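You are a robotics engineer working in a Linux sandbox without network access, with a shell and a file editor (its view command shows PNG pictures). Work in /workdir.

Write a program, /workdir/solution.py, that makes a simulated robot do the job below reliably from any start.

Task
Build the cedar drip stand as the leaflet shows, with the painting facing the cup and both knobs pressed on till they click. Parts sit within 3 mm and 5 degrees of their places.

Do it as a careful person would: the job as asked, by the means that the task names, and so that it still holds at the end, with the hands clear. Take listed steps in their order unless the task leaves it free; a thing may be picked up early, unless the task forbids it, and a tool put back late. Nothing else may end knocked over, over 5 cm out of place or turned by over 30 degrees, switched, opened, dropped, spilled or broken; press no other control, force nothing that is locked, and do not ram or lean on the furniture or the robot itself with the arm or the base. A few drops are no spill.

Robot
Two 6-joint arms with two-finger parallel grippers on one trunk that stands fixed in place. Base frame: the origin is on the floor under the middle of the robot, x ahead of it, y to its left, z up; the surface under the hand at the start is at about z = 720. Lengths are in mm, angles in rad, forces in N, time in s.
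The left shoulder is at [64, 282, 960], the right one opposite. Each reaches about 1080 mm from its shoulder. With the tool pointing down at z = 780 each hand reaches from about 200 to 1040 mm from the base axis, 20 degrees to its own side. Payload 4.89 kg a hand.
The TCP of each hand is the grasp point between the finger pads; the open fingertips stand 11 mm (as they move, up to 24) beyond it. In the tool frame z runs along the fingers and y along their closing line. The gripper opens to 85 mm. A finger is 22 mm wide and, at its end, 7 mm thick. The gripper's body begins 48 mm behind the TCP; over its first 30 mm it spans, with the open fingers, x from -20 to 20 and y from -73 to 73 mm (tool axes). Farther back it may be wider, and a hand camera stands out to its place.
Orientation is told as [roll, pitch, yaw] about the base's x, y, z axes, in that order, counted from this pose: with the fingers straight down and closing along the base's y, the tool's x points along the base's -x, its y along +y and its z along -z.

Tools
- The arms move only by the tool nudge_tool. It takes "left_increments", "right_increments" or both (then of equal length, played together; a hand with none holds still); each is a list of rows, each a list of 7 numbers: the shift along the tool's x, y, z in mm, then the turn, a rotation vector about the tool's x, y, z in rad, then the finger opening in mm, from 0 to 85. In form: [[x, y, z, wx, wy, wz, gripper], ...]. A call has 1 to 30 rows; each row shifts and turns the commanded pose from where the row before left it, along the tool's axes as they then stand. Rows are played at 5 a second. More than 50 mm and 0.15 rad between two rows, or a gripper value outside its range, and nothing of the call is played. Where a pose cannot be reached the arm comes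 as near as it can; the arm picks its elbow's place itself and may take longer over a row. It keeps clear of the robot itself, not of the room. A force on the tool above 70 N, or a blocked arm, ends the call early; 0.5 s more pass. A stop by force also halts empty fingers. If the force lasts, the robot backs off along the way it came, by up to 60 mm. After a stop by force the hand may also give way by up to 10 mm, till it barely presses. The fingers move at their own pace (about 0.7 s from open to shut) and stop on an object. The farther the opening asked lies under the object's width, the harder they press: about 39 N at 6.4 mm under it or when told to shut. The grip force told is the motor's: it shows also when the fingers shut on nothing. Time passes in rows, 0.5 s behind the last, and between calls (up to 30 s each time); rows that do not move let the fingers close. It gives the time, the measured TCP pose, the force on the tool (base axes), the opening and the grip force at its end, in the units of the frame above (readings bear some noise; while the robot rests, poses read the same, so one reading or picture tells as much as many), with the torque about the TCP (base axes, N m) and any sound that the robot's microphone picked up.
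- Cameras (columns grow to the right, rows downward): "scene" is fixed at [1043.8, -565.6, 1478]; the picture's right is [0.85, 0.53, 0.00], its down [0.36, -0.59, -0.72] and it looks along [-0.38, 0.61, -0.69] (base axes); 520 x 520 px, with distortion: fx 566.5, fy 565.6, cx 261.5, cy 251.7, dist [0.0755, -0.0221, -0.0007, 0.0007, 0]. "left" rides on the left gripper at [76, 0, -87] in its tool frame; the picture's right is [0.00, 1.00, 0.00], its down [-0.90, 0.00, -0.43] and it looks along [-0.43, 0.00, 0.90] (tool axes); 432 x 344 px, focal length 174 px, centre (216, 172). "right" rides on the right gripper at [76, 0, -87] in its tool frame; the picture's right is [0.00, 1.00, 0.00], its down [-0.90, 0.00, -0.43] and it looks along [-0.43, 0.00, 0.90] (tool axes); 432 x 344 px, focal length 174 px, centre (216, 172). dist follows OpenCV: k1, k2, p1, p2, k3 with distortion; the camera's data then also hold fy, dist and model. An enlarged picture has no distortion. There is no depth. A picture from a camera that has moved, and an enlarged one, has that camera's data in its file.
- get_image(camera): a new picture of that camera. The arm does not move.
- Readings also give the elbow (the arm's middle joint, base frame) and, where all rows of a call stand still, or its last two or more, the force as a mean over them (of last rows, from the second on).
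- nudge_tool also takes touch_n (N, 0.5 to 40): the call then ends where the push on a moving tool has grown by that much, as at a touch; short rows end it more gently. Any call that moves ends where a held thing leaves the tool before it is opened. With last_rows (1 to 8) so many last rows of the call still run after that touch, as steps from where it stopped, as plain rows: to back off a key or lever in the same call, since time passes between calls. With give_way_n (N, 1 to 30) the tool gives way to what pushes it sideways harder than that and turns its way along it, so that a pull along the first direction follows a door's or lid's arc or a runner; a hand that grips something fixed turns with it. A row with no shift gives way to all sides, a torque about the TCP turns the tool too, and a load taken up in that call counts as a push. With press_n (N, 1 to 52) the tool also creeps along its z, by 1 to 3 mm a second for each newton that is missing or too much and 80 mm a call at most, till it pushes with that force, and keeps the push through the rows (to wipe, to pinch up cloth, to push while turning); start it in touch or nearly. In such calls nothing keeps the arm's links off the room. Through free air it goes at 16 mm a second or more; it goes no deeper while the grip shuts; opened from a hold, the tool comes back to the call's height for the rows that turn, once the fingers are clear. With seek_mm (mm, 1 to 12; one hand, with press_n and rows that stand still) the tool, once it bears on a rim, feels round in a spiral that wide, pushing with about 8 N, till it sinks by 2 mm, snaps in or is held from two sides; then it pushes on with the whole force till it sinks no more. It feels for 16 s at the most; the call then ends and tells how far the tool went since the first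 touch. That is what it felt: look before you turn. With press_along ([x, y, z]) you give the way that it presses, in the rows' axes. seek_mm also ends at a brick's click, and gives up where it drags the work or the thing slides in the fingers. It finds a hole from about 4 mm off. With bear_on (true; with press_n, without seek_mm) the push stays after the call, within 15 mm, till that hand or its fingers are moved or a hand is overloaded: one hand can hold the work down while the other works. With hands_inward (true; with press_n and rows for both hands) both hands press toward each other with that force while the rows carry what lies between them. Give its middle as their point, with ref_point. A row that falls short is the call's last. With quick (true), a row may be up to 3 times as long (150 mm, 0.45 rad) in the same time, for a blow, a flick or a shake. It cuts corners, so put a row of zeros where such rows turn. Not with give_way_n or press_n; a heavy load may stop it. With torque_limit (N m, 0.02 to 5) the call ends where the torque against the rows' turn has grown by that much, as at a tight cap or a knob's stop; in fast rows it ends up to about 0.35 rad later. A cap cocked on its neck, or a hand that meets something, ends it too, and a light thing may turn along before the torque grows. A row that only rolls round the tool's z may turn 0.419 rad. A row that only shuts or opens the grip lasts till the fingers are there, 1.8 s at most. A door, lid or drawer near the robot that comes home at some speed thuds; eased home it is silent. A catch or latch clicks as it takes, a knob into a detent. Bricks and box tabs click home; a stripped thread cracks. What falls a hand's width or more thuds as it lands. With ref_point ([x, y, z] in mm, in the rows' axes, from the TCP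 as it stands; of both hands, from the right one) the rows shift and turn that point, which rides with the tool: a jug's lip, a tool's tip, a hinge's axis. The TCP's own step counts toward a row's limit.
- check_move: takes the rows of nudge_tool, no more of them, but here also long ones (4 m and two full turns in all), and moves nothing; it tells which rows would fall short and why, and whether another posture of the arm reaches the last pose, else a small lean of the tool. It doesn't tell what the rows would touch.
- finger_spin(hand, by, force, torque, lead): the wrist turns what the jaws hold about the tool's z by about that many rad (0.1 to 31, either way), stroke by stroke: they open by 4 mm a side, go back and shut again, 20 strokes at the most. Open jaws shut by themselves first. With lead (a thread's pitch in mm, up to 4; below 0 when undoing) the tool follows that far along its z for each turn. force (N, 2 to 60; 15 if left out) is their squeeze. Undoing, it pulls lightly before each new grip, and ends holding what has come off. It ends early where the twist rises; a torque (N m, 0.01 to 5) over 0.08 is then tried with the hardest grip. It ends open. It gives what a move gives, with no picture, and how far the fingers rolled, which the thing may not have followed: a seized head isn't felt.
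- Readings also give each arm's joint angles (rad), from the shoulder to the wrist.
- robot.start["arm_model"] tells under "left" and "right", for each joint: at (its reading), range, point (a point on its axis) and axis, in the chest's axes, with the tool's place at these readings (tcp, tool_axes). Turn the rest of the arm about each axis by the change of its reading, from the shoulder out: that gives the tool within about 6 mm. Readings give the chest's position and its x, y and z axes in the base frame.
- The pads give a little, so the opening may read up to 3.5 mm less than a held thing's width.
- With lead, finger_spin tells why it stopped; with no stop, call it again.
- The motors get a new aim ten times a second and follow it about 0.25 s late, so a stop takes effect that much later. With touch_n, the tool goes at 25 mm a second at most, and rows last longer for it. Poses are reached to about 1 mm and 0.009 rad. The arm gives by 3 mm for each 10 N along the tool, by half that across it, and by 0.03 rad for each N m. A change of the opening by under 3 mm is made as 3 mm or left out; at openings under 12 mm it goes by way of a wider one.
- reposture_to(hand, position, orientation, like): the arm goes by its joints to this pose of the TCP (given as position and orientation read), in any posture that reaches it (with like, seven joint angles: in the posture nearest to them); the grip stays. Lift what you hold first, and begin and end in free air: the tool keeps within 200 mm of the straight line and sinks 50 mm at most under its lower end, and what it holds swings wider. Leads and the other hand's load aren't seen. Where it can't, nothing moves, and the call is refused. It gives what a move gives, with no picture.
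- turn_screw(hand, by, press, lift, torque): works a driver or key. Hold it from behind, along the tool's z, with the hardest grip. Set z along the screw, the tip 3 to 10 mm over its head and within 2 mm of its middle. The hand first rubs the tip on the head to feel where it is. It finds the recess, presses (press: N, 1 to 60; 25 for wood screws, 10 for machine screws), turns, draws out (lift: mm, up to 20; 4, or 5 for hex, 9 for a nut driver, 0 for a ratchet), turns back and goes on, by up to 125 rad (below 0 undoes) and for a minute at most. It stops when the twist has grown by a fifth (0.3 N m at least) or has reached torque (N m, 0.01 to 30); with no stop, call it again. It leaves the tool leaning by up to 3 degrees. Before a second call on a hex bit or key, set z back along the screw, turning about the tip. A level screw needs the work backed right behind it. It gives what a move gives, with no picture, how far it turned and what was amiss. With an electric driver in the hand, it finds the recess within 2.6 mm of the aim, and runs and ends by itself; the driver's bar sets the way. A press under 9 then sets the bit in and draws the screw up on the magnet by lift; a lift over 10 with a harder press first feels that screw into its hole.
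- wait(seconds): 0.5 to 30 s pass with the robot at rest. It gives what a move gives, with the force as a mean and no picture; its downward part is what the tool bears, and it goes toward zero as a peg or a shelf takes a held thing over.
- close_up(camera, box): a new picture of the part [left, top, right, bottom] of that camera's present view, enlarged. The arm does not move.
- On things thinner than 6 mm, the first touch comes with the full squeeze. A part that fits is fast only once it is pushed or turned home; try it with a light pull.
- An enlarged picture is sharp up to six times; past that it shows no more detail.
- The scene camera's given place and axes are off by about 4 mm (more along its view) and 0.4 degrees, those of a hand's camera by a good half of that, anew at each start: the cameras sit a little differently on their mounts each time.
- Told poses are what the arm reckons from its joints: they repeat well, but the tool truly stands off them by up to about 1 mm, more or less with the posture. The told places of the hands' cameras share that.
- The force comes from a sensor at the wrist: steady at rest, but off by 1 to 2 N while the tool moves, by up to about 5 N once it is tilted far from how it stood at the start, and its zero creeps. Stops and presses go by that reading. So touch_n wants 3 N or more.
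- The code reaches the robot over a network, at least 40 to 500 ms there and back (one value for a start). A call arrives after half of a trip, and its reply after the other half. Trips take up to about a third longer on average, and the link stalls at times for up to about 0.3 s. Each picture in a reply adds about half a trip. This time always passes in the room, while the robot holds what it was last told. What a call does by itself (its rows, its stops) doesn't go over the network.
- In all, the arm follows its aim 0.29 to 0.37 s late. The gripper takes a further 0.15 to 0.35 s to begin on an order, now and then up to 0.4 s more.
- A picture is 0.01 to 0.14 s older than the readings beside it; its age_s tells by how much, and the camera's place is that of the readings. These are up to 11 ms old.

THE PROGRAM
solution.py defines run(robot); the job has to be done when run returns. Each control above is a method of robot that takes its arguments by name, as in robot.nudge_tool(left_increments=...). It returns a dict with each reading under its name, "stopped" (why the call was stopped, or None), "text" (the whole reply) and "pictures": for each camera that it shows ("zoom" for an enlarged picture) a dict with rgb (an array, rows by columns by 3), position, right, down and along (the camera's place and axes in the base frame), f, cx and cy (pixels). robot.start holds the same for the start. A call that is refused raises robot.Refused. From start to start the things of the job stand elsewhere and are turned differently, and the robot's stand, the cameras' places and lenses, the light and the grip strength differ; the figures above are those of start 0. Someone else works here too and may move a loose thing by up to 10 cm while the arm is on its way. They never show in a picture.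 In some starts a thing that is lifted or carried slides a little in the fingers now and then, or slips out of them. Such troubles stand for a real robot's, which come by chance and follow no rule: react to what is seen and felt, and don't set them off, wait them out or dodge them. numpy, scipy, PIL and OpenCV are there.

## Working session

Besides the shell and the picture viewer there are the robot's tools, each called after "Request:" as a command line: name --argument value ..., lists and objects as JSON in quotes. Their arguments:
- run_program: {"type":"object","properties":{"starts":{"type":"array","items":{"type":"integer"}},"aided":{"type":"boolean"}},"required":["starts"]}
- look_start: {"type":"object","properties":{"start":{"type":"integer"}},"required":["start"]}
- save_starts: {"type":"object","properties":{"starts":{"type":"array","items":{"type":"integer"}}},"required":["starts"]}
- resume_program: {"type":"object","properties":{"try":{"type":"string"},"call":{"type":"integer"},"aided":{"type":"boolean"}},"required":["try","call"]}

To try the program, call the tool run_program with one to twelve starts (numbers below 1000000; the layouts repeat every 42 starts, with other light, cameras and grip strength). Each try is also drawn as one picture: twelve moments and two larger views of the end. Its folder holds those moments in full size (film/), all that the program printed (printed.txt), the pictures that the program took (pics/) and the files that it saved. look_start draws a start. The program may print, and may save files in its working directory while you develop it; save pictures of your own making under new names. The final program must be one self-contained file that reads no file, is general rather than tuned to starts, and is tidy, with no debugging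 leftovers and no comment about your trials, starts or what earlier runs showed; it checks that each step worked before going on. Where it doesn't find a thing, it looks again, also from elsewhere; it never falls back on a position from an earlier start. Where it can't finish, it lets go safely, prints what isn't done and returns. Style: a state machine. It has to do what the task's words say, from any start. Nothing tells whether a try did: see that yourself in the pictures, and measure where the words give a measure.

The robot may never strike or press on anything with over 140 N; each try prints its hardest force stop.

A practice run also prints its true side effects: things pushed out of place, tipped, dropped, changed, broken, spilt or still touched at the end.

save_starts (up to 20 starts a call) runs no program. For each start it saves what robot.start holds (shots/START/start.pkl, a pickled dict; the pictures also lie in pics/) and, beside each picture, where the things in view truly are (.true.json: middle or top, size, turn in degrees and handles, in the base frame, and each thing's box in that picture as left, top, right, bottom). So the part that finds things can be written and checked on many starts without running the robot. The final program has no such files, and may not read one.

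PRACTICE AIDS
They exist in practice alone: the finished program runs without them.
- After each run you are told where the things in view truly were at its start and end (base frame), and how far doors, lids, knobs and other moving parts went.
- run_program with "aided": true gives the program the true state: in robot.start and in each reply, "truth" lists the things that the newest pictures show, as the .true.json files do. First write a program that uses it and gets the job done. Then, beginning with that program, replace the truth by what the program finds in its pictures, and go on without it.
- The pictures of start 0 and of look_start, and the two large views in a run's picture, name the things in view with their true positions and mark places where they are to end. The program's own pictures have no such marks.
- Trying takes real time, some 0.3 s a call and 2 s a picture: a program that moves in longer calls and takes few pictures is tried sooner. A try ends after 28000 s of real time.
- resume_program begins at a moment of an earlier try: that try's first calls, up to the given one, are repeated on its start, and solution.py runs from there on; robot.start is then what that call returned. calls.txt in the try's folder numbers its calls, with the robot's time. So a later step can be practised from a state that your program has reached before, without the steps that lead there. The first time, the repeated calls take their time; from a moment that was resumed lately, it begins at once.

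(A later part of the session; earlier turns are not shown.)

```bash
cd /workdir; wc -l src/*.py; cat mk.sh mkd.sh build.sh; cat src/80_builder.py
```

```text
   198 src/10_geometry.py
   250 src/20_shapes.py
   345 src/30_vision.py
   282 src/40_arm.py
   219 src/50_parts.py
   399 src/60_bench.py
    51 src/65_lever.py
   269 src/70_lookout.py
   511 src/80_builder.py
  2524 total
#!/bin/bash
# usage: mk.sh [STOP_AFTER] [RESUME]
cd /workdir; ./build.sh
{ cat dev/lib.py; echo; echo "STOP_AFTER='$1'; RESUME='$2'"; echo "STATES='start next_step locate choose_way grasp carry set_down align insert release press check recover give_up inspect finish'.split()"; cat dev/debug.py; } > solution.py
python -m py_compile solution.py && python -m pyflakes dev/lib.py 2>/dev/null; true
#!/bin/bash
# usage: mkd.sh 'python settings' [STOP_AFTER] [RESUME]
cd /workdir; ./mk.sh "$2" "$3"; { echo "DROPS={}; TIMES={}; SEED=0; SKIP_FLAT=False"; cat dev/drops.py; echo "$1"; } >> solution.py; python -m py_compile solution.py
#!/bin/bash
cd /workdir; cat src/*.py > dev/lib.py


# ---------------------------------------------------------------- the job

MOST_SETBACKS, MOST_GRASPS = 8, 8
PROBES = [np.zeros(3)] * 2 + [about(EZ, 144 * k) @ EX * 2.2 for k in range(5)]
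LEAN = 22.0


class Builder:
    """The state machine. Each state is a method that returns the next state, or None at the end.

    part    the part at hand
    plan    how it is being moved; `seat` is the plan's goal in the stand's frame
    hold    its pose in the tool's frame, while it is held; `source` is where it was taken from
    given   the plan and the hold of the arm that holds the part out, while the other one takes it
    escape  a pose to which the working hand can retreat in a straight line, while it is among things
    """

    def __init__(self, robot):
        readings = dict(robot.start)
        self.troubles = Setback, robot.Refused
        self.bench = Bench([Arm(robot, name, readings) for name in HANDS])
        self.lookout = Lookout(self.bench)
        self.part = self.plan = self.seat = self.hold = self.source = self.given = self.escape = None
        self.setbacks = self.misses = self.probes = self.inspections = 0

    def run(self):
        state = self.start
        while state:
            try:
                state = state()
            except self.troubles as trouble:
                print(f"setback with the {self.part.name if self.part else 'bench'}: {trouble}")
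                self.setbacks += 1
                state = self.recover if self.setbacks <= MOST_SETBACKS else self.give_up

    # ---- helpers

    @property
    def arm(self):
        return self.plan.arm

    @property
    def due(self):
        return next((part for part in self.bench.parts if not part.done), None)

    @property
    def goal(self):
        return self.bench.base.T @ self.seat if self.plan.mating else self.plan.goal

    @property
    def standoff(self):
        """The height from which the held part comes down to its goal."""
        if self.plan.mating:
            return self.part.kind.entry + STANDOFF
        return 0.0 if self.plan.aloft else self.bench.lift(self.part, self.goal)

    @property
    def short(self):
        """How far the held part is above its goal."""
        return (self.arm.T @ self.hold)[2, 3] - self.goal[2, 3]

    @property
    def clicked(self):
        """Whether a click was heard since the part was taken."""
        return any(arm.heard_click for arm in self.bench.arms)

    def adopt(self, plan):
        self.plan = plan
        self.seat = inv(self.bench.base.T) @ plan.goal if plan.mating else None

    def tool_goal(self, height=0.0):
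        """The tool's pose that brings the held part this far above its goal."""
        return raised(self.goal @ inv(self.hold), height)

    def present_pick(self):
        grasp = self.plan.grasp
        return [(self.arm, Grasp(inv(self.hold), grasp.width, 0.0, (grasp.opening - grasp.width) / 2), 0.0)]

    def way_on(self):
        """A plan for the part as it is held now, or None."""
        bench, part = self.bench, self.part
        part.T, picks = self.arm.T @ self.hold, self.present_pick()
        return (part is self.due and bench.plan(part, picks, bench.seats(part), True)) or bench.indirect(part, picks)

    def check_hold(self):
        if not self.arm.grips:
            raise Setback("it has slipped out of the fingers")

    def glide(self, T, touch=5.0, step=2.5):
        """Go straight to T slowly; tells whether something was touched on the way."""
        return bool(self.arm.play([T], step=step, touch_n=touch)["stopped"])

    def way_ahead(self):
        """The room that the working arm needs to set its part down and back off."""
        arm, P = self.arm, self.tool_goal()
        poses = [raised(P, h) for h in np.linspace(0, self.standoff, 3)] + [backed(P, APPROACH)]
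        joints = [arm.kinematics.joints(T, 0.0) for T in poses]
        return sum((arm.solids_at(q, self.plan.grasp.opening) for q in joints if q is not None), Solids()).grown(15.0)

    def fit_in_fingers(self, views, spread):
        """Fit the held part, which may have slid between the pads and turned about the line through them."""
        kind, grip = self.part.kind, inv(self.hold)
        axes, spin = grip[:3, :3], kind.freedom[:, None]
        subject = self.bench.subject(self.part)
        starts = [self.arm.T @ pose(about(EY, angle * spread)) @ self.hold for angle in (0, -12, 12)]
        near = subject.fit(views, 3.0, spin * axes * 2.0, grip[:3, 3])
        far = subject.fit(views, axes * (9, 4, 9) * spread, spin * axes * (3, 9, 5) * spread, grip[:3, 3], starts)
        found = near.unless(far)
        if kind is KINDS["panel"] and len(views) > 1:
            found = found.unless(subject.fit(views, 3.0, 2.0, kind.middle, [found.T @ twin for twin in kind.twins[2::2]]))
        return found

    def glance_at_hold(self):
        """See by the hand's own camera how the part lies in the fingers."""
        part, arm = self.part, self.arm
        part.T = arm.T @ self.hold
        view = self.lookout.picture(arm, Sight(apply(part.T, part.kind.corners), 20.0, [self.bench.subject(part)]))
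        found = self.fit_in_fingers([view], 0.6)
        if found.good:
            self.hold = inv(arm.T) @ found.T

    def measure_hold(self, rough):
        """See the held part and the stand in the same pictures, and so where the one is to the other."""
        bench, part, arm, kind = self.bench, self.part, self.arm, self.part.kind
        part.T = arm.T @ self.hold
        points = np.vstack([apply(part.T, kind.corners if rough else kind.joint),
                            apply(raised(self.goal, kind.entry - 12), kind.joint)])
        sight = Sight(points, 18.0 if rough else 12.0, [bench.subject(part), bench.stand()])
        views = self.lookout.two_views(sight, [bench.other(arm)], 35.0, self.way_ahead())
        views = self.lookout.anchor(views, sight.centre, 6.0 if rough else 2.0)
        self.check_hold()
        if not views:
            raise Setback("the stand is not where it was")
        if self.lookout.strike_off(views, 1.5):
            raise Setback(f"the {self.due.name} has left its place")
        found = None
        if not rough:
            found = bench.subject(part).fit(views, 2.0, kind.freedom, kind.joint.mean(0))
        if not found or not found.good:
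            found = self.fit_in_fingers(views, 1.0)
        if not found.good:
            raise Setback("it is not made out in the fingers")
        self.hold, part.T = inv(arm.T) @ found.T, found.T

    def misfit(self, part, views, proud=0.0):
        """How far a part is off its seat in these views, in tolerances, and its fit."""
        kind, part.T = part.kind, self.bench.base.T @ part.seat
        found = self.bench.subject(part).fit(views, (4, 4, 4 + proud / 2), (3, 3, 0.01 if kind.round else 3), kind.middle)
        sunk = raised(found.T, -np.clip(found.T[2, 3] - part.T[2, 3], 0, proud))
        distance, degrees = gap(*(T @ pose(p=kind.middle) for T in (sunk, part.T)))
        return max(distance / 2.5, degrees / (8.0 if proud else 4.0)), found

    def sits(self, part, proud=0.0):
        """Whether the part is seen in its seat, or up to `proud` above; in doubt it is looked at from elsewhere."""
        bench = self.bench
        for attempt in range(3):
            part.T = bench.base.T @ part.seat
            sight = Sight(apply(part.T, part.kind.corners), 16.0, [bench.subject(part), bench.stand(part)])
            views = self.lookout.two_views(sight, [bench.other(self.arm), self.arm], 40.0, anew=attempt > 0)
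            views = self.lookout.anchor(views, sight.centre, 5.0, part)
            offset, found = self.misfit(part, views, proud)
            print(f"DEV sits {part.name} {offset:.2f} {found.share:.2f}", (inv(part.T) @ found.T)[:3, 3].round(1))
            if found.good:
                part.T = found.T
                if offset < 1:
                    self.lookout.strike_off(views, 1.5)
                    return True
            self.lookout.vary()
        return False

    # ---- states

    def start(self):
        """Look over the table and choose where the stand is to be built."""
        bench, lookout = self.bench, self.lookout
        for arm in bench.arms:
            arm.play([raised(arm.aim, max(1070 - arm.aim[2, 3], 0))], FULL_OPEN)
        lookout.survey(bench.arms)
        if not lookout.find_fixtures():
            raise Setback("the trays are not found")
        lookout.place_parts(bench.parts)
        bench.choose_site()
        return self.next_step

    def next_step(self):
        self.part = self.bench.on_the_site() or self.due
        return self.locate if self.part else self.inspect

    def locate(self):
        """Find the part: where it was last seen, else wherever new wide pictures suggest."""
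        part, lookout = self.part, self.lookout
        if part.T is not None and lookout.examine(part, part.T):
            return self.choose_way
        if not lookout.fresh:
            lookout.survey(self.bench.arms)
        if any(lookout.examine(part, guess) for guess in lookout.guesses(part, thorough=True)):
            return self.choose_way
        raise Setback("it is not found")

    def choose_way(self):
        """Straight to its seat, else by a stop on the way; a part that is not due is only put aside."""
        bench, part, seen = self.bench, self.part, self.part.T
        if part.grasped > part.excused and bench.nearly_seated(part):
            part.excused = part.grasped
            return self.press if part.kind is KINDS["knob"] else self.check
        if part.grasped >= MOST_GRASPS:
            return self.give_up
        plan = (part is self.due and bench.direct_or_twin(part)) or bench.indirect(part)
        if plan:
            self.adopt(plan)
            return self.grasp if part.T is seen else self.locate
        hindrance = bench.hindrance(part) if part is self.due else None
        if not hindrance:
            raise Setback("no grasp is found for it")
        self.part = hindrance
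        return self.locate

    def grasp(self):
        bench, part, arm, grasp = self.bench, self.part, self.arm, self.plan.grasp
        G = part.T @ grasp.T
        self.lookout.fresh, self.misses = False, 0
        arm.heard_click = bench.other(arm).heard_click = False
        if not bench.giver:
            bench.park(bench.other(arm))
            self.source = part.T
        bench.go(arm, backed(G, APPROACH), grasp.opening)
        subject = bench.subject(part)
        view = self.lookout.picture(arm, Sight(apply(part.T, part.kind.corners), 12.0, [subject]))
        found = subject.fit([view], 2.0, 1.0, part.kind.middle)
        self.escape = arm.aim
        if found.count > 40 and (not found.good or gap(found.T @ grasp.T, G)[0] > 4):
            raise Setback("it is no longer where it was")
        part.grasped += 1
        if part is bench.base:
            if not self.glide(raised(G, -8), 3.0) or abs(arm.T[2, 3] - G[2, 3] + 4) > 3:
                raise Setback("the fingers do not meet its top face")
            arm.play([raised(arm.aim, arm.T[2, 3] + 3.5 - arm.aim[2, 3])])
        elif self.glide(G, step=4.0) and gap(arm.T, G)[0] > 3:
            raise Setback("the fingers meet something on their way to it")
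        arm.set_fingers(grasp.width - 9)
        if abs(arm.opening - grasp.width + 1) > 4:
            raise Setback("the fingers do not shut on it as they should")
        self.hold = inv(grasp.T)
        return self.lift

    def lift(self):
        """Take the part up from where it lies, or let the hand that held it out go."""
        bench, giver = self.bench, self.bench.giver
        if giver:
            self.escape, self.given = None, None
            giver.set_fingers(giver.opening + 16)
            giver.play([backed(giver.aim, APPROACH)], step=12.0)
            bench.giver = None
            bench.park(giver)
        else:
            self.escape = raised(self.arm.aim, bench.lift(self.part, self.source))
            self.arm.play([self.escape], step=12.0)
        self.check_hold()
        self.glance_at_hold()
        return self.carry

    def carry(self):
        bench, part, arm = self.bench, self.part, self.arm
        part.T, self.escape, self.probes = None, None, 0
        bench.go(arm, self.tool_goal(self.standoff), None, moved_balls(self.hold, part.kind.balls),
                 (5.0,) if part is bench.base else (30.0, 14.0))
        self.check_hold()
        self.escape = arm.aim
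        return self.align if self.plan.mating else self.hold_out if self.plan.aloft else self.set_down

    def hold_out(self):
        """Let the other hand look at the part in this one's fingers, and choose how to take it over."""
        bench, part = self.bench, self.part
        bench.giver, self.given, self.escape = self.arm, (self.plan, self.hold), None
        self.glance_at_hold()
        if not self.lookout.examine(part, self.arm.T @ self.hold):
            raise Setback("it is not made out in the fingers")
        self.check_hold()
        self.given = self.plan, inv(self.arm.T) @ part.T
        plan = bench.direct(part, part.T) or bench.indirect(part)
        if not plan or part.grasped >= MOST_GRASPS:
            raise Setback("the other hand cannot take it over")
        self.adopt(plan)
        self.hold = None
        return self.grasp

    def set_down(self):
        self.glance_at_hold()
        if self.part.kind is KINDS["panel"]:
            slide = self.hold @ self.plan.grasp.T
            self.hold = pose(turn(turn_of(slide[:3, :3]) * EY), slide[:3, 3] * (1, 0, 1)) @ inv(self.plan.grasp.T)
        for probe in PROBES[1:]:
            self.glide(shifted(self.tool_goal(self.standoff), probe / 2), step=6.0)
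            self.glide(shifted(self.tool_goal(-6), probe / 2), 4.0)
            self.check_hold()
            if self.short < 6:
                return self.release
        raise Setback("something is in the way where it is to be set down")

    def align(self):
        """Bring the held part true over its seat, by sight."""
        bench, part = self.bench, self.part
        self.measure_hold(rough=True)
        if max(gap(inv(self.hold), self.plan.grasp.T)) > 5:
            goals = [self.goal @ at(0, 0, 0, spin) for spin in sorted(part.kind.spins, key=lambda a: abs(wrap(a)))]
            plan = bench.plan(part, self.present_pick(), goals, True, 0.0)
            if plan:
                plan.final = self.plan.final
            self.adopt(plan or self.way_on() or self.way_back())
            return self.carry
        self.arm.play([self.tool_goal(self.standoff)], step=20.0)
        self.escape = self.arm.aim
        if self.glide(self.tool_goal(part.kind.entry + 8), step=4.0):
            self.check_hold()
            raise Setback("it meets something above its seat")
        self.measure_hold(rough=False)
        return self.insert

    def lean_in(self, aside):
        """Lead the panel into the grooves: leaning, its lower edge finds them; then it is set upright."""
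        bench, arm = self.bench, self.arm

        def leaning(side, share, across, height):
            edge = pose(about(EX, -side * share * LEAN), vec(0, side * across, POST_LENGTH + height) + aside)
            return self.goal @ edge @ at(0, -3 * side, 0) @ inv(self.hold)

        bench.park(bench.other(arm))
        around = bench.obstacles(arm, [self.part])
        side = min((1, -1), key=lambda s: arm.ease([leaning(s, k, 1.2, 5) for k in (0.5, 1)], arm.opening, around))
        arm.play([leaning(side, share, 1.2, 5) for share in np.linspace(0, 1, 5)])
        arm.reach(leaning(side, 1, 1.2, 2))
        self.glide(leaning(side, 1, 1.2, -5), 3.0, 1.0)
        depth = apply(inv(self.goal) @ arm.T @ self.hold, (0, 3 * side, 0))[2] - POST_LENGTH
        arm.play([leaning(side, 1 - t, 4.5 + 0.9 * t, depth + 0.6 - 2.5 * t) for t in np.linspace(0, 1, 12)],
                 step=4.0, touch_n=5.0)
        self.glide(leaning(side, 0, 5, -10), step=2.0)
        if self.short < POST_LENGTH - 7:
            self.glide(leaning(side, 0, 3, -30), step=3.0)

    def insert(self):
        """Lower the part into its seat; where it stands on the rim, lift it, look again and try beside."""
        arm, kind = self.arm, self.part.kind
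        inside = kind.entry - 2.0
        home = 4.0 if kind is KINDS["knob"] else min(inside, 1.8)
        if kind is KINDS["panel"]:
            self.lean_in(PROBES[self.probes] * 0.6)
        else:
            arm.reach(shifted(self.tool_goal(kind.entry + 2), PROBES[self.probes]))
        for touch in (6.0, 10.0, 15.0):
            self.check_hold()
            self.glide(raised(arm.aim, arm.T[2, 3] - arm.aim[2, 3] - self.short - 5), touch)
            print(f"DEV short {self.short:.1f}")
            if not home < self.short < inside:
                break
        self.check_hold()
        if self.short < min(inside, 6.0):
            return self.release
        self.probes += 1
        if self.probes == len(PROBES):
            raise Setback("it does not go into its seat")
        arm.play([raised(arm.aim, kind.entry + 8 - self.short), self.tool_goal(kind.entry + 8)], step=6.0)
        self.measure_hold(rough=False)
        return self.insert

    def release(self):
        arm, part = self.arm, self.part
        part.T, self.hold, self.escape = arm.T @ self.hold, None, backed(arm.aim, APPROACH)
        arm.set_fingers(self.plan.grasp.opening)
        arm.play([self.escape], step=12.0)
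        self.escape = None
        if not self.plan.final:
            return self.next_step
        return self.press if part.kind is KINDS["knob"] else self.check

    def press(self):
        """Push the knob down with the shut fingertips, harder and harder, till it clicks."""
        bench, part = self.bench, self.part
        if not self.sits(part, proud=7.0):
            raise Setback("it is not on its pin")
        ball, options = apply(part.T, (0, 0, KNOB_HEIGHT - BALL_RADIUS)), []
        obstacles = {arm: bench.obstacles(arm, [part], parked=True) for arm in bench.arms}
        for arm, tilt, azimuth, roll in itertools.product(bench.arms, (0, 10, 20, 30), range(0, 360, 45), (0, 90, 180, 270)):
            R = frame(*slanted(azimuth, tilt)) @ about(EZ, roll)
            T = pose(R, ball - R[:, 2] * (BALL_RADIUS + fingertip(0)))
            cost = tilt / 15 + arm.ease([raised(T, 30), raised(T, -12)], 0.0, obstacles[arm])
            if cost < np.inf:
                options.append((cost + 0.03 * abs(arm.kinematics.joints(T) - arm.joints).max(), arm, T))
        if not options:
            raise Setback("no hand can press it")
        _, arm, T = min(options, key=lambda option: option[0])
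        self.plan.arm = arm
        bench.park(bench.other(arm))
        bench.go(arm, raised(T, 30), 0.0)
        self.escape = arm.aim
        if not self.glide(raised(T, -8), 4.0):
            raise Setback("the fingertips do not meet it")
        for force in (20.0, 35.0, 52.0, 52.0):
            arm.play([arm.aim] * 10, press_n=force, press_along=[*map(float, arm.aim[:3, :3].T @ -EZ)])
            print("DEV pressed", force, (arm.T[:3, 3] - T[:3, 3]).round(1), self.clicked)
            if self.clicked:
                break
        arm.play([self.escape], step=12.0)
        self.escape = None
        return self.check

    def check(self):
        """See whether the part sits where it should."""
        bench, part = self.bench, self.part
        if part is bench.base:
            if not self.lookout.examine(part, part.T):
                raise Setback("it is lost from sight")
            distance, degrees = gap(part.T, bench.site)
            if distance < 8 and degrees < 4 and tilt_of(part.T) < 1.5:
                part.T, part.done = at(*part.T[:2, 3], TABLE + BASE_HEIGHT, yaw_of(part.T)), True
        elif not self.sits(part):
            raise Setback("it does not sit in its place")
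        elif part.kind is KINDS["knob"] and not self.clicked and (inv(bench.base.T @ part.seat) @ part.T)[2, 3] > 1.1:
            raise Setback("it has not clicked")
        else:
            part.done = True
        if part.done:
            self.setbacks = 0
        return self.next_step

    def inspect(self):
        """Look the finished stand over once more."""
        bench = self.bench
        loose = [part for part in bench.parts if part.kind.colour != "cedar"]
        sight = Sight(apply(bench.base.T, corners((-70, 70), (-90, 30), (0, 200))), 10.0, list(map(bench.subject, loose)))
        views = self.lookout.anchor(self.lookout.two_views(sight, bench.arms, 30.0), sight.centre, 6.0)
        if not views:
            raise Setback("the stand is not where it was")
        self.lookout.strike_off(views, 1.5)
        for part in loose:
            offset, found = self.misfit(part, views)
            print(f"DEV inspect {part.name} {offset:.2f} {found.share:.2f}")
            part.done = (found.good and offset < 1) or self.sits(part)
        self.inspections += 1
        if self.due:
            return self.next_step if self.inspections < 3 else self.give_up
        return self.finish

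    def finish(self):
        for arm in self.bench.arms:
            self.bench.park(arm)
        print("the drip stand is built")
        return None

    def retreat(self):
        """Take the working hand out from among the things, with its part if it still has it."""
        if self.escape is not None:
            if self.hold is None and self.arm.opening < self.plan.grasp.opening - 3:
                self.arm.set_fingers(max(self.arm.opening + 12, self.plan.grasp.opening))
            self.arm.play([self.escape], step=8.0)
            self.escape = None
        if self.given:
            (self.plan, self.hold), self.given = self.given, None
            self.bench.park(self.bench.other(self.arm))
        self.bench.giver = None
        if self.hold is not None:
            self.hold, self.part.T = (self.hold, self.arm.T @ self.hold) if self.arm.grips else (None, None)

    def way_back(self):
        return Plan(self.arm, self.plan.grasp, self.source, 0.0, False, final=False)

    def recover(self):
        """Get clear and take stock. A part that is still held is tried once more, then set down."""
        bench, lookout = self.bench, self.lookout
        self.retreat()
        lookout.vary()
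        if bench.site is None:
            return self.start
        lookout.survey(bench.arms if self.hold is None else [bench.other(self.arm)])
        if bench.base.done:
            lookout.find_stand()
            lookout.strike_off(lookout.overview, 3.0)
        if self.hold is None:
            lookout.place_parts([part for part in bench.parts if not part.done and part is not self.part])
            return self.next_step
        lookout.fresh = False
        self.misses += 1
        if self.plan.final and self.due is not self.part:
            lookout.place_parts([self.due])
            self.misses += 2
        if self.misses > 2:
            self.adopt(bench.indirect(self.part, self.present_pick()) or self.way_back())
        elif self.plan.aloft:
            self.adopt(self.way_on() or self.way_back())
        return self.carry

    def give_up(self):
        """Set down what is held, take the hands away and tell what is left to do."""
        with contextlib.suppress(*self.troubles):
            self.retreat()
            if self.hold is not None:
                self.adopt(self.way_back())
                with contextlib.suppress(*self.troubles):
                    self.carry()
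                self.glide(raised(self.arm.aim, TABLE - self.arm.aim[2, 3]), 4.0)
                self.release()
        for arm in self.bench.arms:
            with contextlib.suppress(*self.troubles):
                self.bench.park(arm)
        print("not done:", ", ".join(part.name for part in self.bench.parts if not part.done) or "the last look")
        return None


def run(robot):
    Builder(robot).run()
```

```bash
cd /workdir; cat src/65_lever.py; cat src/40_arm.py
```

```text
class Scoop:
    """A way to take the panel where it lies flat with a gap under one edge.

    One fingertip goes under that edge and swings it up, pushing on a little all the
    while; when the panel stands steeply the fingers slide down over it and shut.
    """

    OPENING, UPRIGHT = 30.0, 72.0

    def __init__(self, part, edge, aside, depth, side):
        up, out = part.T[:3, 1] * np.sign(part.T[2, 1]), part.T[:3, :3] @ edge
        length, slope = abs(edge) @ vec(110, 0, PANEL_HEIGHT), np.degrees(np.arcsin(out[2]))
        lying = pose(frame(up, np.cross(up, out)), apply(part.T, part.kind.middle)) @ at(-length / 2, aside, -3)

        def panel(angle):
            return lying @ pose(about(EY, slope - angle))

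        def tool(angle, lean, under, below):
            R = panel(0)[:3, :3] @ frame(about(EY, lean) @ -EZ, side * EX)
            tip = vec(0, side * self.OPENING / 2, fingertip(self.OPENING))
            return pose(R, apply(panel(angle), (length - under, 0, -below)) - R @ tip)

        lean = min(44.0, 75.0 - slope)
        self.entry = [tool(slope, lean, under, depth) for under in (-6, depth + 5)]
        self.swing = [tool(slope + 7, lean + 6, depth + 8, depth), tool(18 + 0.7 * slope, 58 - 0.7 * slope, depth + 11, depth / 2),
                      tool(36 + 0.4 * slope, 54 - 0.4 * slope, 20, 1), tool(52, 42, 23, 1), tool(64, 28, 25, 1)]
        self.T = panel(self.UPRIGHT) @ inv(lying) @ part.T
        pinch = panel(self.UPRIGHT) @ pose(frame(-EX, -side * EZ), (length, 0, 3))
        self.grasp = Grasp(inv(self.T) @ pinch, 6.0, 0.0, (self.OPENING - 6.0) / 2)
        self.level = -8 < slope < 42 and abs(lying[2, 1]) < 0.45

    def cost(self, arm, obstacles):
        """What it costs this arm, whose fingertips may all but touch the ground."""
        pinch = self.T @ self.grasp.T
        poses = [raised(T, 2.5) for T in self.entry] + self.swing + [raised(self.entry[0], APPROACH), pinch, raised(pinch, 40)]
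        return arm.ease(poses, self.OPENING, obstacles) if self.level else np.inf


def best_scoop(bench, part):
    """The cheapest (arm, scoop) for the panel, by its top edge if that can be, or None."""
    best, least = None, np.inf
    obstacles = {arm: bench.obstacles(arm, [part], parked=True) for arm in bench.arms}
    for edge, depth, aside, side in itertools.product((EZ, EX, -EX, -EZ), (10, 6, 3), (0, -16, 16, -34, 34), (1, -1)):
        scoop, extra = Scoop(part, edge, aside, depth, side), (edge[2] < 1) + 4 / depth + (aside / 35) ** 2
        for arm in bench.arms:
            cost = extra + scoop.cost(arm, obstacles[arm]) if extra < least else np.inf
            if cost < least:
                best, least = (arm, scoop), cost
    return best


# ---------------------------------------------------------------- the arms

UPPER_ARM, FOREARM, WRIST_SIDE, WRIST_LINK, TOOL_LENGTH = 425.0, 392.0, 134.0, 100.0, 242.0
FULL_OPEN = 85.0
PALM = Solids.box((-20, 20), (-38, 38), (-110, -48))


def fingertip(opening):
    """How far the fingertips stand beyond the TCP."""
    return np.interp(opening, (0, 25, 40, 62, 72, 85), (24.4, 24.4, 22.9, 19.0, 16.0, 11.4))


def bar(a, b, half_width):
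    """A link of the fingers between two points of the tool's y-z plane."""
    along = pose(frame(b - a, np.cross(b - a, EX)), a)
    return Solids.box((-half_width, half_width), (-6, 6), (-5, np.linalg.norm(b - a) + 5), along)


def finger_solids(opening):
    """The pads, and the parallel links that carry them."""
    tip, y = fingertip(opening), opening / 2
    swing = np.degrees(np.arcsin((y - 5.4) / 57.2))
    link, inner, outer = about(EX, -swing) @ vec(0, 0, 57.2), vec(0, 12.7, -76.6), vec(0, 30.6, -83.1)
    knuckle = outer + about(EX, 40.5 - swing) @ vec(0, 31.5, -3.8)
    pads = Solids.box((-11, 11), (y, y + 7), (tip - 38, tip)) + Solids.box((-8, 8), (y + 7, y + 13), (tip - 38, tip - 6))
    links = (bar(inner, inner + link, 19.5) + bar(outer, knuckle, 14) + bar(knuckle, outer + link, 14)
             + Solids.box((-14, 14), (y + 3, y + 26), (tip - 56, tip - 38)))
    return pads + pads.placed(at(0, 0, 0, 180)), links + links.placed(at(0, 0, 0, 180))


def hand_solids(mount):
    """The hand's rigid parts: palm, body, the camera on its stalk and the box opposite."""
    return (PALM + Solids.cylinder(42, (-200, -104))
            + Solids.box((-55, -27), (-15, 15), (-123, -85))
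            + Solids.box((-14, 14), (-14, 14), (-28, 0), mount)
            + Solids.box((36, 72), (-8, 8), (-128, -100)))


class Kinematics:
    """One arm, elbow up and wrist down. Joints: swing, shoulder, elbow, pitch, lean, roll."""

    def __init__(self, foot):
        self.foot = np.asarray(foot, float)
        self.side = -np.sign(self.foot[1])

    def joints(self, T, slack=6.0):
        """The joints for a tool pose, or None where it is out of reach by `slack`."""
        z = T[:3, 2]
        wrist = T[:3, 3] - TOOL_LENGTH * z - self.foot
        spread = np.hypot(wrist[0], wrist[1])
        if spread < 2 * WRIST_SIDE or z[2] > 0.05:
            return None
        swing = np.arctan2(wrist[1], wrist[0]) - np.arcsin(self.side * WRIST_SIDE / spread)
        ahead, across = vec(np.cos(swing), np.sin(swing), 0), vec(-np.sin(swing), np.cos(swing), 0)
        lean, pitch = np.arcsin(np.clip(z @ across, -1, 1)), np.arctan2(z @ ahead, -z[2])
        link = np.cos(pitch) * ahead + np.sin(pitch) * EZ
        roll = np.arctan2(T[:3, 1] @ link, -T[:3, 0] @ link)
        r, h = wrist @ ahead - WRIST_LINK * np.cos(pitch), wrist[2] - WRIST_LINK * np.sin(pitch)
        span = np.hypot(r, h)
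        if span > UPPER_ARM + FOREARM - slack or span < 200 or abs(lean) > 1.3:
            return None
        if abs(roll) > 3.05 - 0.01 * slack or not -1.3 < pitch < 1.5:
            return None
        elbow = np.arccos(np.clip((span ** 2 - UPPER_ARM ** 2 - FOREARM ** 2) / (2 * UPPER_ARM * FOREARM), -1, 1))
        shoulder = np.arctan2(h, r) + np.arctan2(FOREARM * np.sin(elbow), UPPER_ARM + FOREARM * np.cos(elbow))
        return vec(swing, shoulder, elbow, pitch, lean, roll)

    def spare(self, q):
        """How much farther the arm could stretch."""
        return UPPER_ARM + FOREARM - abs(UPPER_ARM + FOREARM * np.exp(1j * q[2]))

    def chain(self, q):
        """The tool's pose and the arm's links as (start, end, radius)."""
        swing, shoulder, elbow, pitch, lean, roll = q
        ahead, across = vec(np.cos(swing), np.sin(swing), 0), vec(-np.sin(swing), np.cos(swing), 0)
        inward = self.side * across

        def slope(angle):
            return np.cos(angle) * ahead + np.sin(angle) * EZ

        bend = self.foot + UPPER_ARM * slope(shoulder)
        end = bend + FOREARM * slope(shoulder - elbow)
        knuckle, link = end + WRIST_SIDE * inward, slope(pitch)
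        wrist = knuckle + WRIST_LINK * link
        z = np.cos(lean) * slope(pitch - np.pi / 2) + np.sin(lean) * across
        x = -np.cos(roll) * link - np.sin(roll) * np.cross(z, link)
        tool = pose(np.column_stack([x, np.cross(z, x), z]), wrist + TOOL_LENGTH * z)
        links = [(self.foot + 138 * inward, bend + 138 * inward, 62), (bend, end, 50),
                 (end - 20 * inward, knuckle, 48), (knuckle - 25 * link, wrist, 46),
                 (wrist - 25 * z, wrist + 50 * z, 46)]
        return tool, links

    def link_balls(self, q):
        return np.array([[*(a + (b - a) * t), r] for a, b, r in self.chain(q)[1]
                         for t in np.linspace(0, 1, int(np.linalg.norm(b - a) / 40) + 2)])

    def link_solids(self, q):
        solids = Solids()
        for a, b, r in self.chain(q)[1]:
            along = pose(frame(b - a, vec(0.3, 0.5, 0.8)), a)
            solids += Solids.cylinder(r, (-0.7 * r, np.linalg.norm(b - a) + 0.7 * r), along)
        return solids


def make_pads():
    """The open finger pads in the tool's frame, by which a hand's camera is set right."""
    s = Shape("any", 1.0, 0.65)
    for k in (1, -1):
        s.line((11, k * 44.0, -23), (11, k * 44.0, 5), EX, k * EY)
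        s.line((11, k * 49.1, -23), (11, k * 49.1, 5), EX, -k * EY)
        s.line((-10.8, k * 42.5, -23), (-10.8, k * 42.5, 5), -k * EY, EX)
        s.line((-6, k * 42.5, 11.0), (6, k * 42.5, 11.0), -k * EY, -EZ, 0.5)
        s.line((11, k * 44.5, -26.45), (11, k * 48.7, -26.45), EX, EZ, 0.3)
        s.line((9.8, k * 44.5, 9.4), (9.8, k * 48.7, 9.4), EX, -EZ, 0.3)
    s.solid(Solids.box((-11, 11), (-42, 42), (-20, 11)), screen=False)
    return s


PADS = make_pads()


class Arm:
    """One arm with its hand and camera: what it was told, what it reads and what it holds."""

    def __init__(self, robot, name, readings):
        self.robot, self.name, self.readings = robot, name, readings
        foot = vec(*readings["chest position"]) + readings["arm_model"][name]["point"][0]
        self.kinematics = Kinematics(foot)
        self.aim, self.grip = self.T, FULL_OPEN
        picture = robot.start["pictures"][name]
        self.mount = inv(self.T) @ View(picture).T
        self.focal, self.centre = picture["f"], vec(picture["cx"], picture["cy"])
        self.size = vec(*picture["rgb"].shape[1::-1])
        self.body = hand_solids(self.mount)
        self.body_balls = balls(self.body, 14)
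        self.finger_balls = {}
        self.tint, self.calibrated, self.heard_click = np.zeros(2), False, False
        self.park = self.kinematics.joints(pose(DOWN, (450, 1.25 * foot[1], 1190)))

    def reading(self, key):
        return self.readings[f"{self.name}_{key}"]

    @property
    def T(self):
        R = Rotation.from_euler("xyz", self.reading("orientation")).as_matrix() @ DOWN
        return pose(R, self.reading("position"))

    @property
    def opening(self):
        return self.reading("opening")

    @property
    def grips(self):
        """Whether something keeps the fingers from shutting as far as they were told."""
        return self.opening > self.grip + 2.5

    def note(self, reply):
        self.readings.update(reply)
        self.heard_click |= any(sound in str(reply.get("heard")) for sound in ("snap", "click"))
        return reply

    @property
    def joints(self):
        return self.kinematics.joints(self.aim, -20.0)

    def balls_at(self, opening):
        """Balls that line the pads, and the rest of the hand, with the room that each should keep."""
        key = round(opening)
        if key not in self.finger_balls:
            pads, links = finger_solids(key)
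            self.finger_balls[key] = (balls(pads, 3.5) + vec(0, 0, 0, 1.5),
                                      np.vstack([balls(links, 7), self.body_balls]) + vec(0, 0, 0, 3.5))
        return self.finger_balls[key]

    def room(self, q, opening, obstacles, load=np.zeros((0, 4))):
        """The least spare room around the arm, the hand and its load at these joints."""
        hand = moved_balls(self.kinematics.chain(q)[0], np.vstack([*self.balls_at(opening), load]))
        lining = np.vstack([hand, self.kinematics.link_balls(q) + vec(0, 0, 0, 12.0)])
        return obstacles.room(lining)

    def ease(self, poses, opening, obstacles, load=np.zeros((0, 4))):
        """A cost for taking these poses: infinite where one is out of reach or collides."""
        joints = list(itertools.takewhile(np.any, (self.kinematics.joints(T, 10.0) for T in poses)))
        if len(joints) < len(poses) or np.ptp([q[5] for q in joints]) > 2:
            return np.inf
        room = 10.0
        for q in joints:
            room = min(room, self.room(q, opening, obstacles, load))
            if room < 0:
                return np.inf
        return (10.0 - room) / 12 + max(40 - min(map(self.kinematics.spare, joints)), 0) / 80

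    def solids_at(self, q, opening):
        pads, links = finger_solids(opening)
        return (pads + links + self.body).placed(self.kinematics.chain(q)[0]) + self.kinematics.link_solids(q)

    def solids(self, own_view=False):
        """The arm as it stands; for its own camera, only what lies before the lens."""
        if not own_view:
            return self.solids_at(self.joints, self.opening)
        pads, links = finger_solids(self.opening)
        return (pads + links + PALM).placed(self.T)

    def play(self, poses, grip=None, step=45.0, angle=0.13, **options):
        """Move through the poses in straight lines; returns the last reply."""
        self.grip = self.grip if grip is None else float(np.clip(grip, 0, FULL_OPEN))
        track = [self.aim]
        for goal in poses:
            start = track[-1]
            distance, degrees = gap(start, goal)
            n = int(np.ceil(max(distance / step, rad(degrees) / angle, 1e-9)))
            track += [blend(start, goal, (i + 1) / n) for i in range(n)]
        for first in range(0, len(track) - 1, 30):
            piece = track[first:first + 31]
            steps = [inv(a) @ b for a, b in zip(piece, piece[1:])]
            rows = [[*map(float, s[:3, 3]), *map(float, turn_of(s[:3, :3])), self.grip] for s in steps]
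            reply = self.note(self.robot.nudge_tool(**{f"{self.name}_increments": rows}, **options))
            self.aim = piece[-1]
            if reply["stopped"]:
                between = [blend(a, b, t) for a, b in zip(piece, piece[1:]) for t in np.linspace(0, 1, 11)]
                self.aim = min(between, key=lambda T: np.dot(gap(T, self.T), (1, 2)))
                break
        distance, degrees = gap(self.aim, self.T)
        if {"press_n", "give_way_n"} & set(options) or distance > 12 or degrees > 4:
            self.aim = self.T
        elif not options:
            self.aim = blend(self.aim, self.T, 0.3)
        return reply

    def reach(self, T, tolerance=0.3):
        """Come to the pose closely, trying again where the joints' steps leave an error."""
        self.play([T])
        for _ in range(5):
            error = T[:3, 3] - self.T[:3, 3]
            if np.hypot(error[0], error[1]) < tolerance:
                break
            self.play([pose(T[:3, :3] @ turn(RANDOM.normal(size=3) * 0.001), self.aim[:3, 3] + 0.6 * error)])

    def set_fingers(self, opening):
        return self.play([self.aim], opening)

    def sees(self, point):
        """Whether the point lies well within the camera's picture."""
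        local = apply(inv(self.T @ self.mount), point)
        return (abs(local[:2]) * self.focal < 0.45 * self.size * local[2]).all()

    def window(self, points, border):
        """The box of the camera's picture that holds the points."""
        local = apply(inv(self.T @ self.mount), points)
        pixels = self.centre + self.focal * local[:, :2] / np.maximum(local[:, 2:], 20)
        return enclosing_box(pixels, self.size, border * self.focal / max(np.median(local[:, 2]), 50))

    def picture(self, points=None, border=8.0):
        """A picture of the whole view, or one enlarged around the points."""
        if points is None:
            picture = self.robot.get_image(camera=self.name)["pictures"][self.name]
        else:
            picture = self.robot.close_up(camera=self.name, box=self.window(points, border))["pictures"]["zoom"]
        view = View(picture, self.tint)
        view.T, view.screens = self.T @ self.mount, self.solids(own_view=True)
        return view

    def calibrate(self):
        """Find where the camera truly sits, from the open fingers that it sees."""
        views = [self.picture(apply(self.T, list(itertools.product((-11, 11), (42 * k, 50 * k), (-26, 12)))), 7)
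                 for k in (1, -1)]
        for view in views:
            view.T, view.screens = self.mount, Solids()
        found = fit(PADS, np.eye(4), views, 5.0, 0.3, pivot=self.mount[:3, 3], tries=4000)
        self.calibrated = found.good
        if self.calibrated:
            self.mount = inv(found.T) @ self.mount


def enclosing_box(pixels, size, border):
    """A box of the picture's proportions around the pixels, for six times at the most."""
    low, high = np.clip(pixels.min(0) - border, 0, size), np.clip(pixels.max(0) + border, 0, size)
    half = size / 2 * np.clip(((high - low) / size).max(), 1 / 6, 1)
    middle = np.clip((low + high) / 2, half, size - half)
    return [round(float(x), 1) for x in (*(middle - half), *(middle + half))]
```

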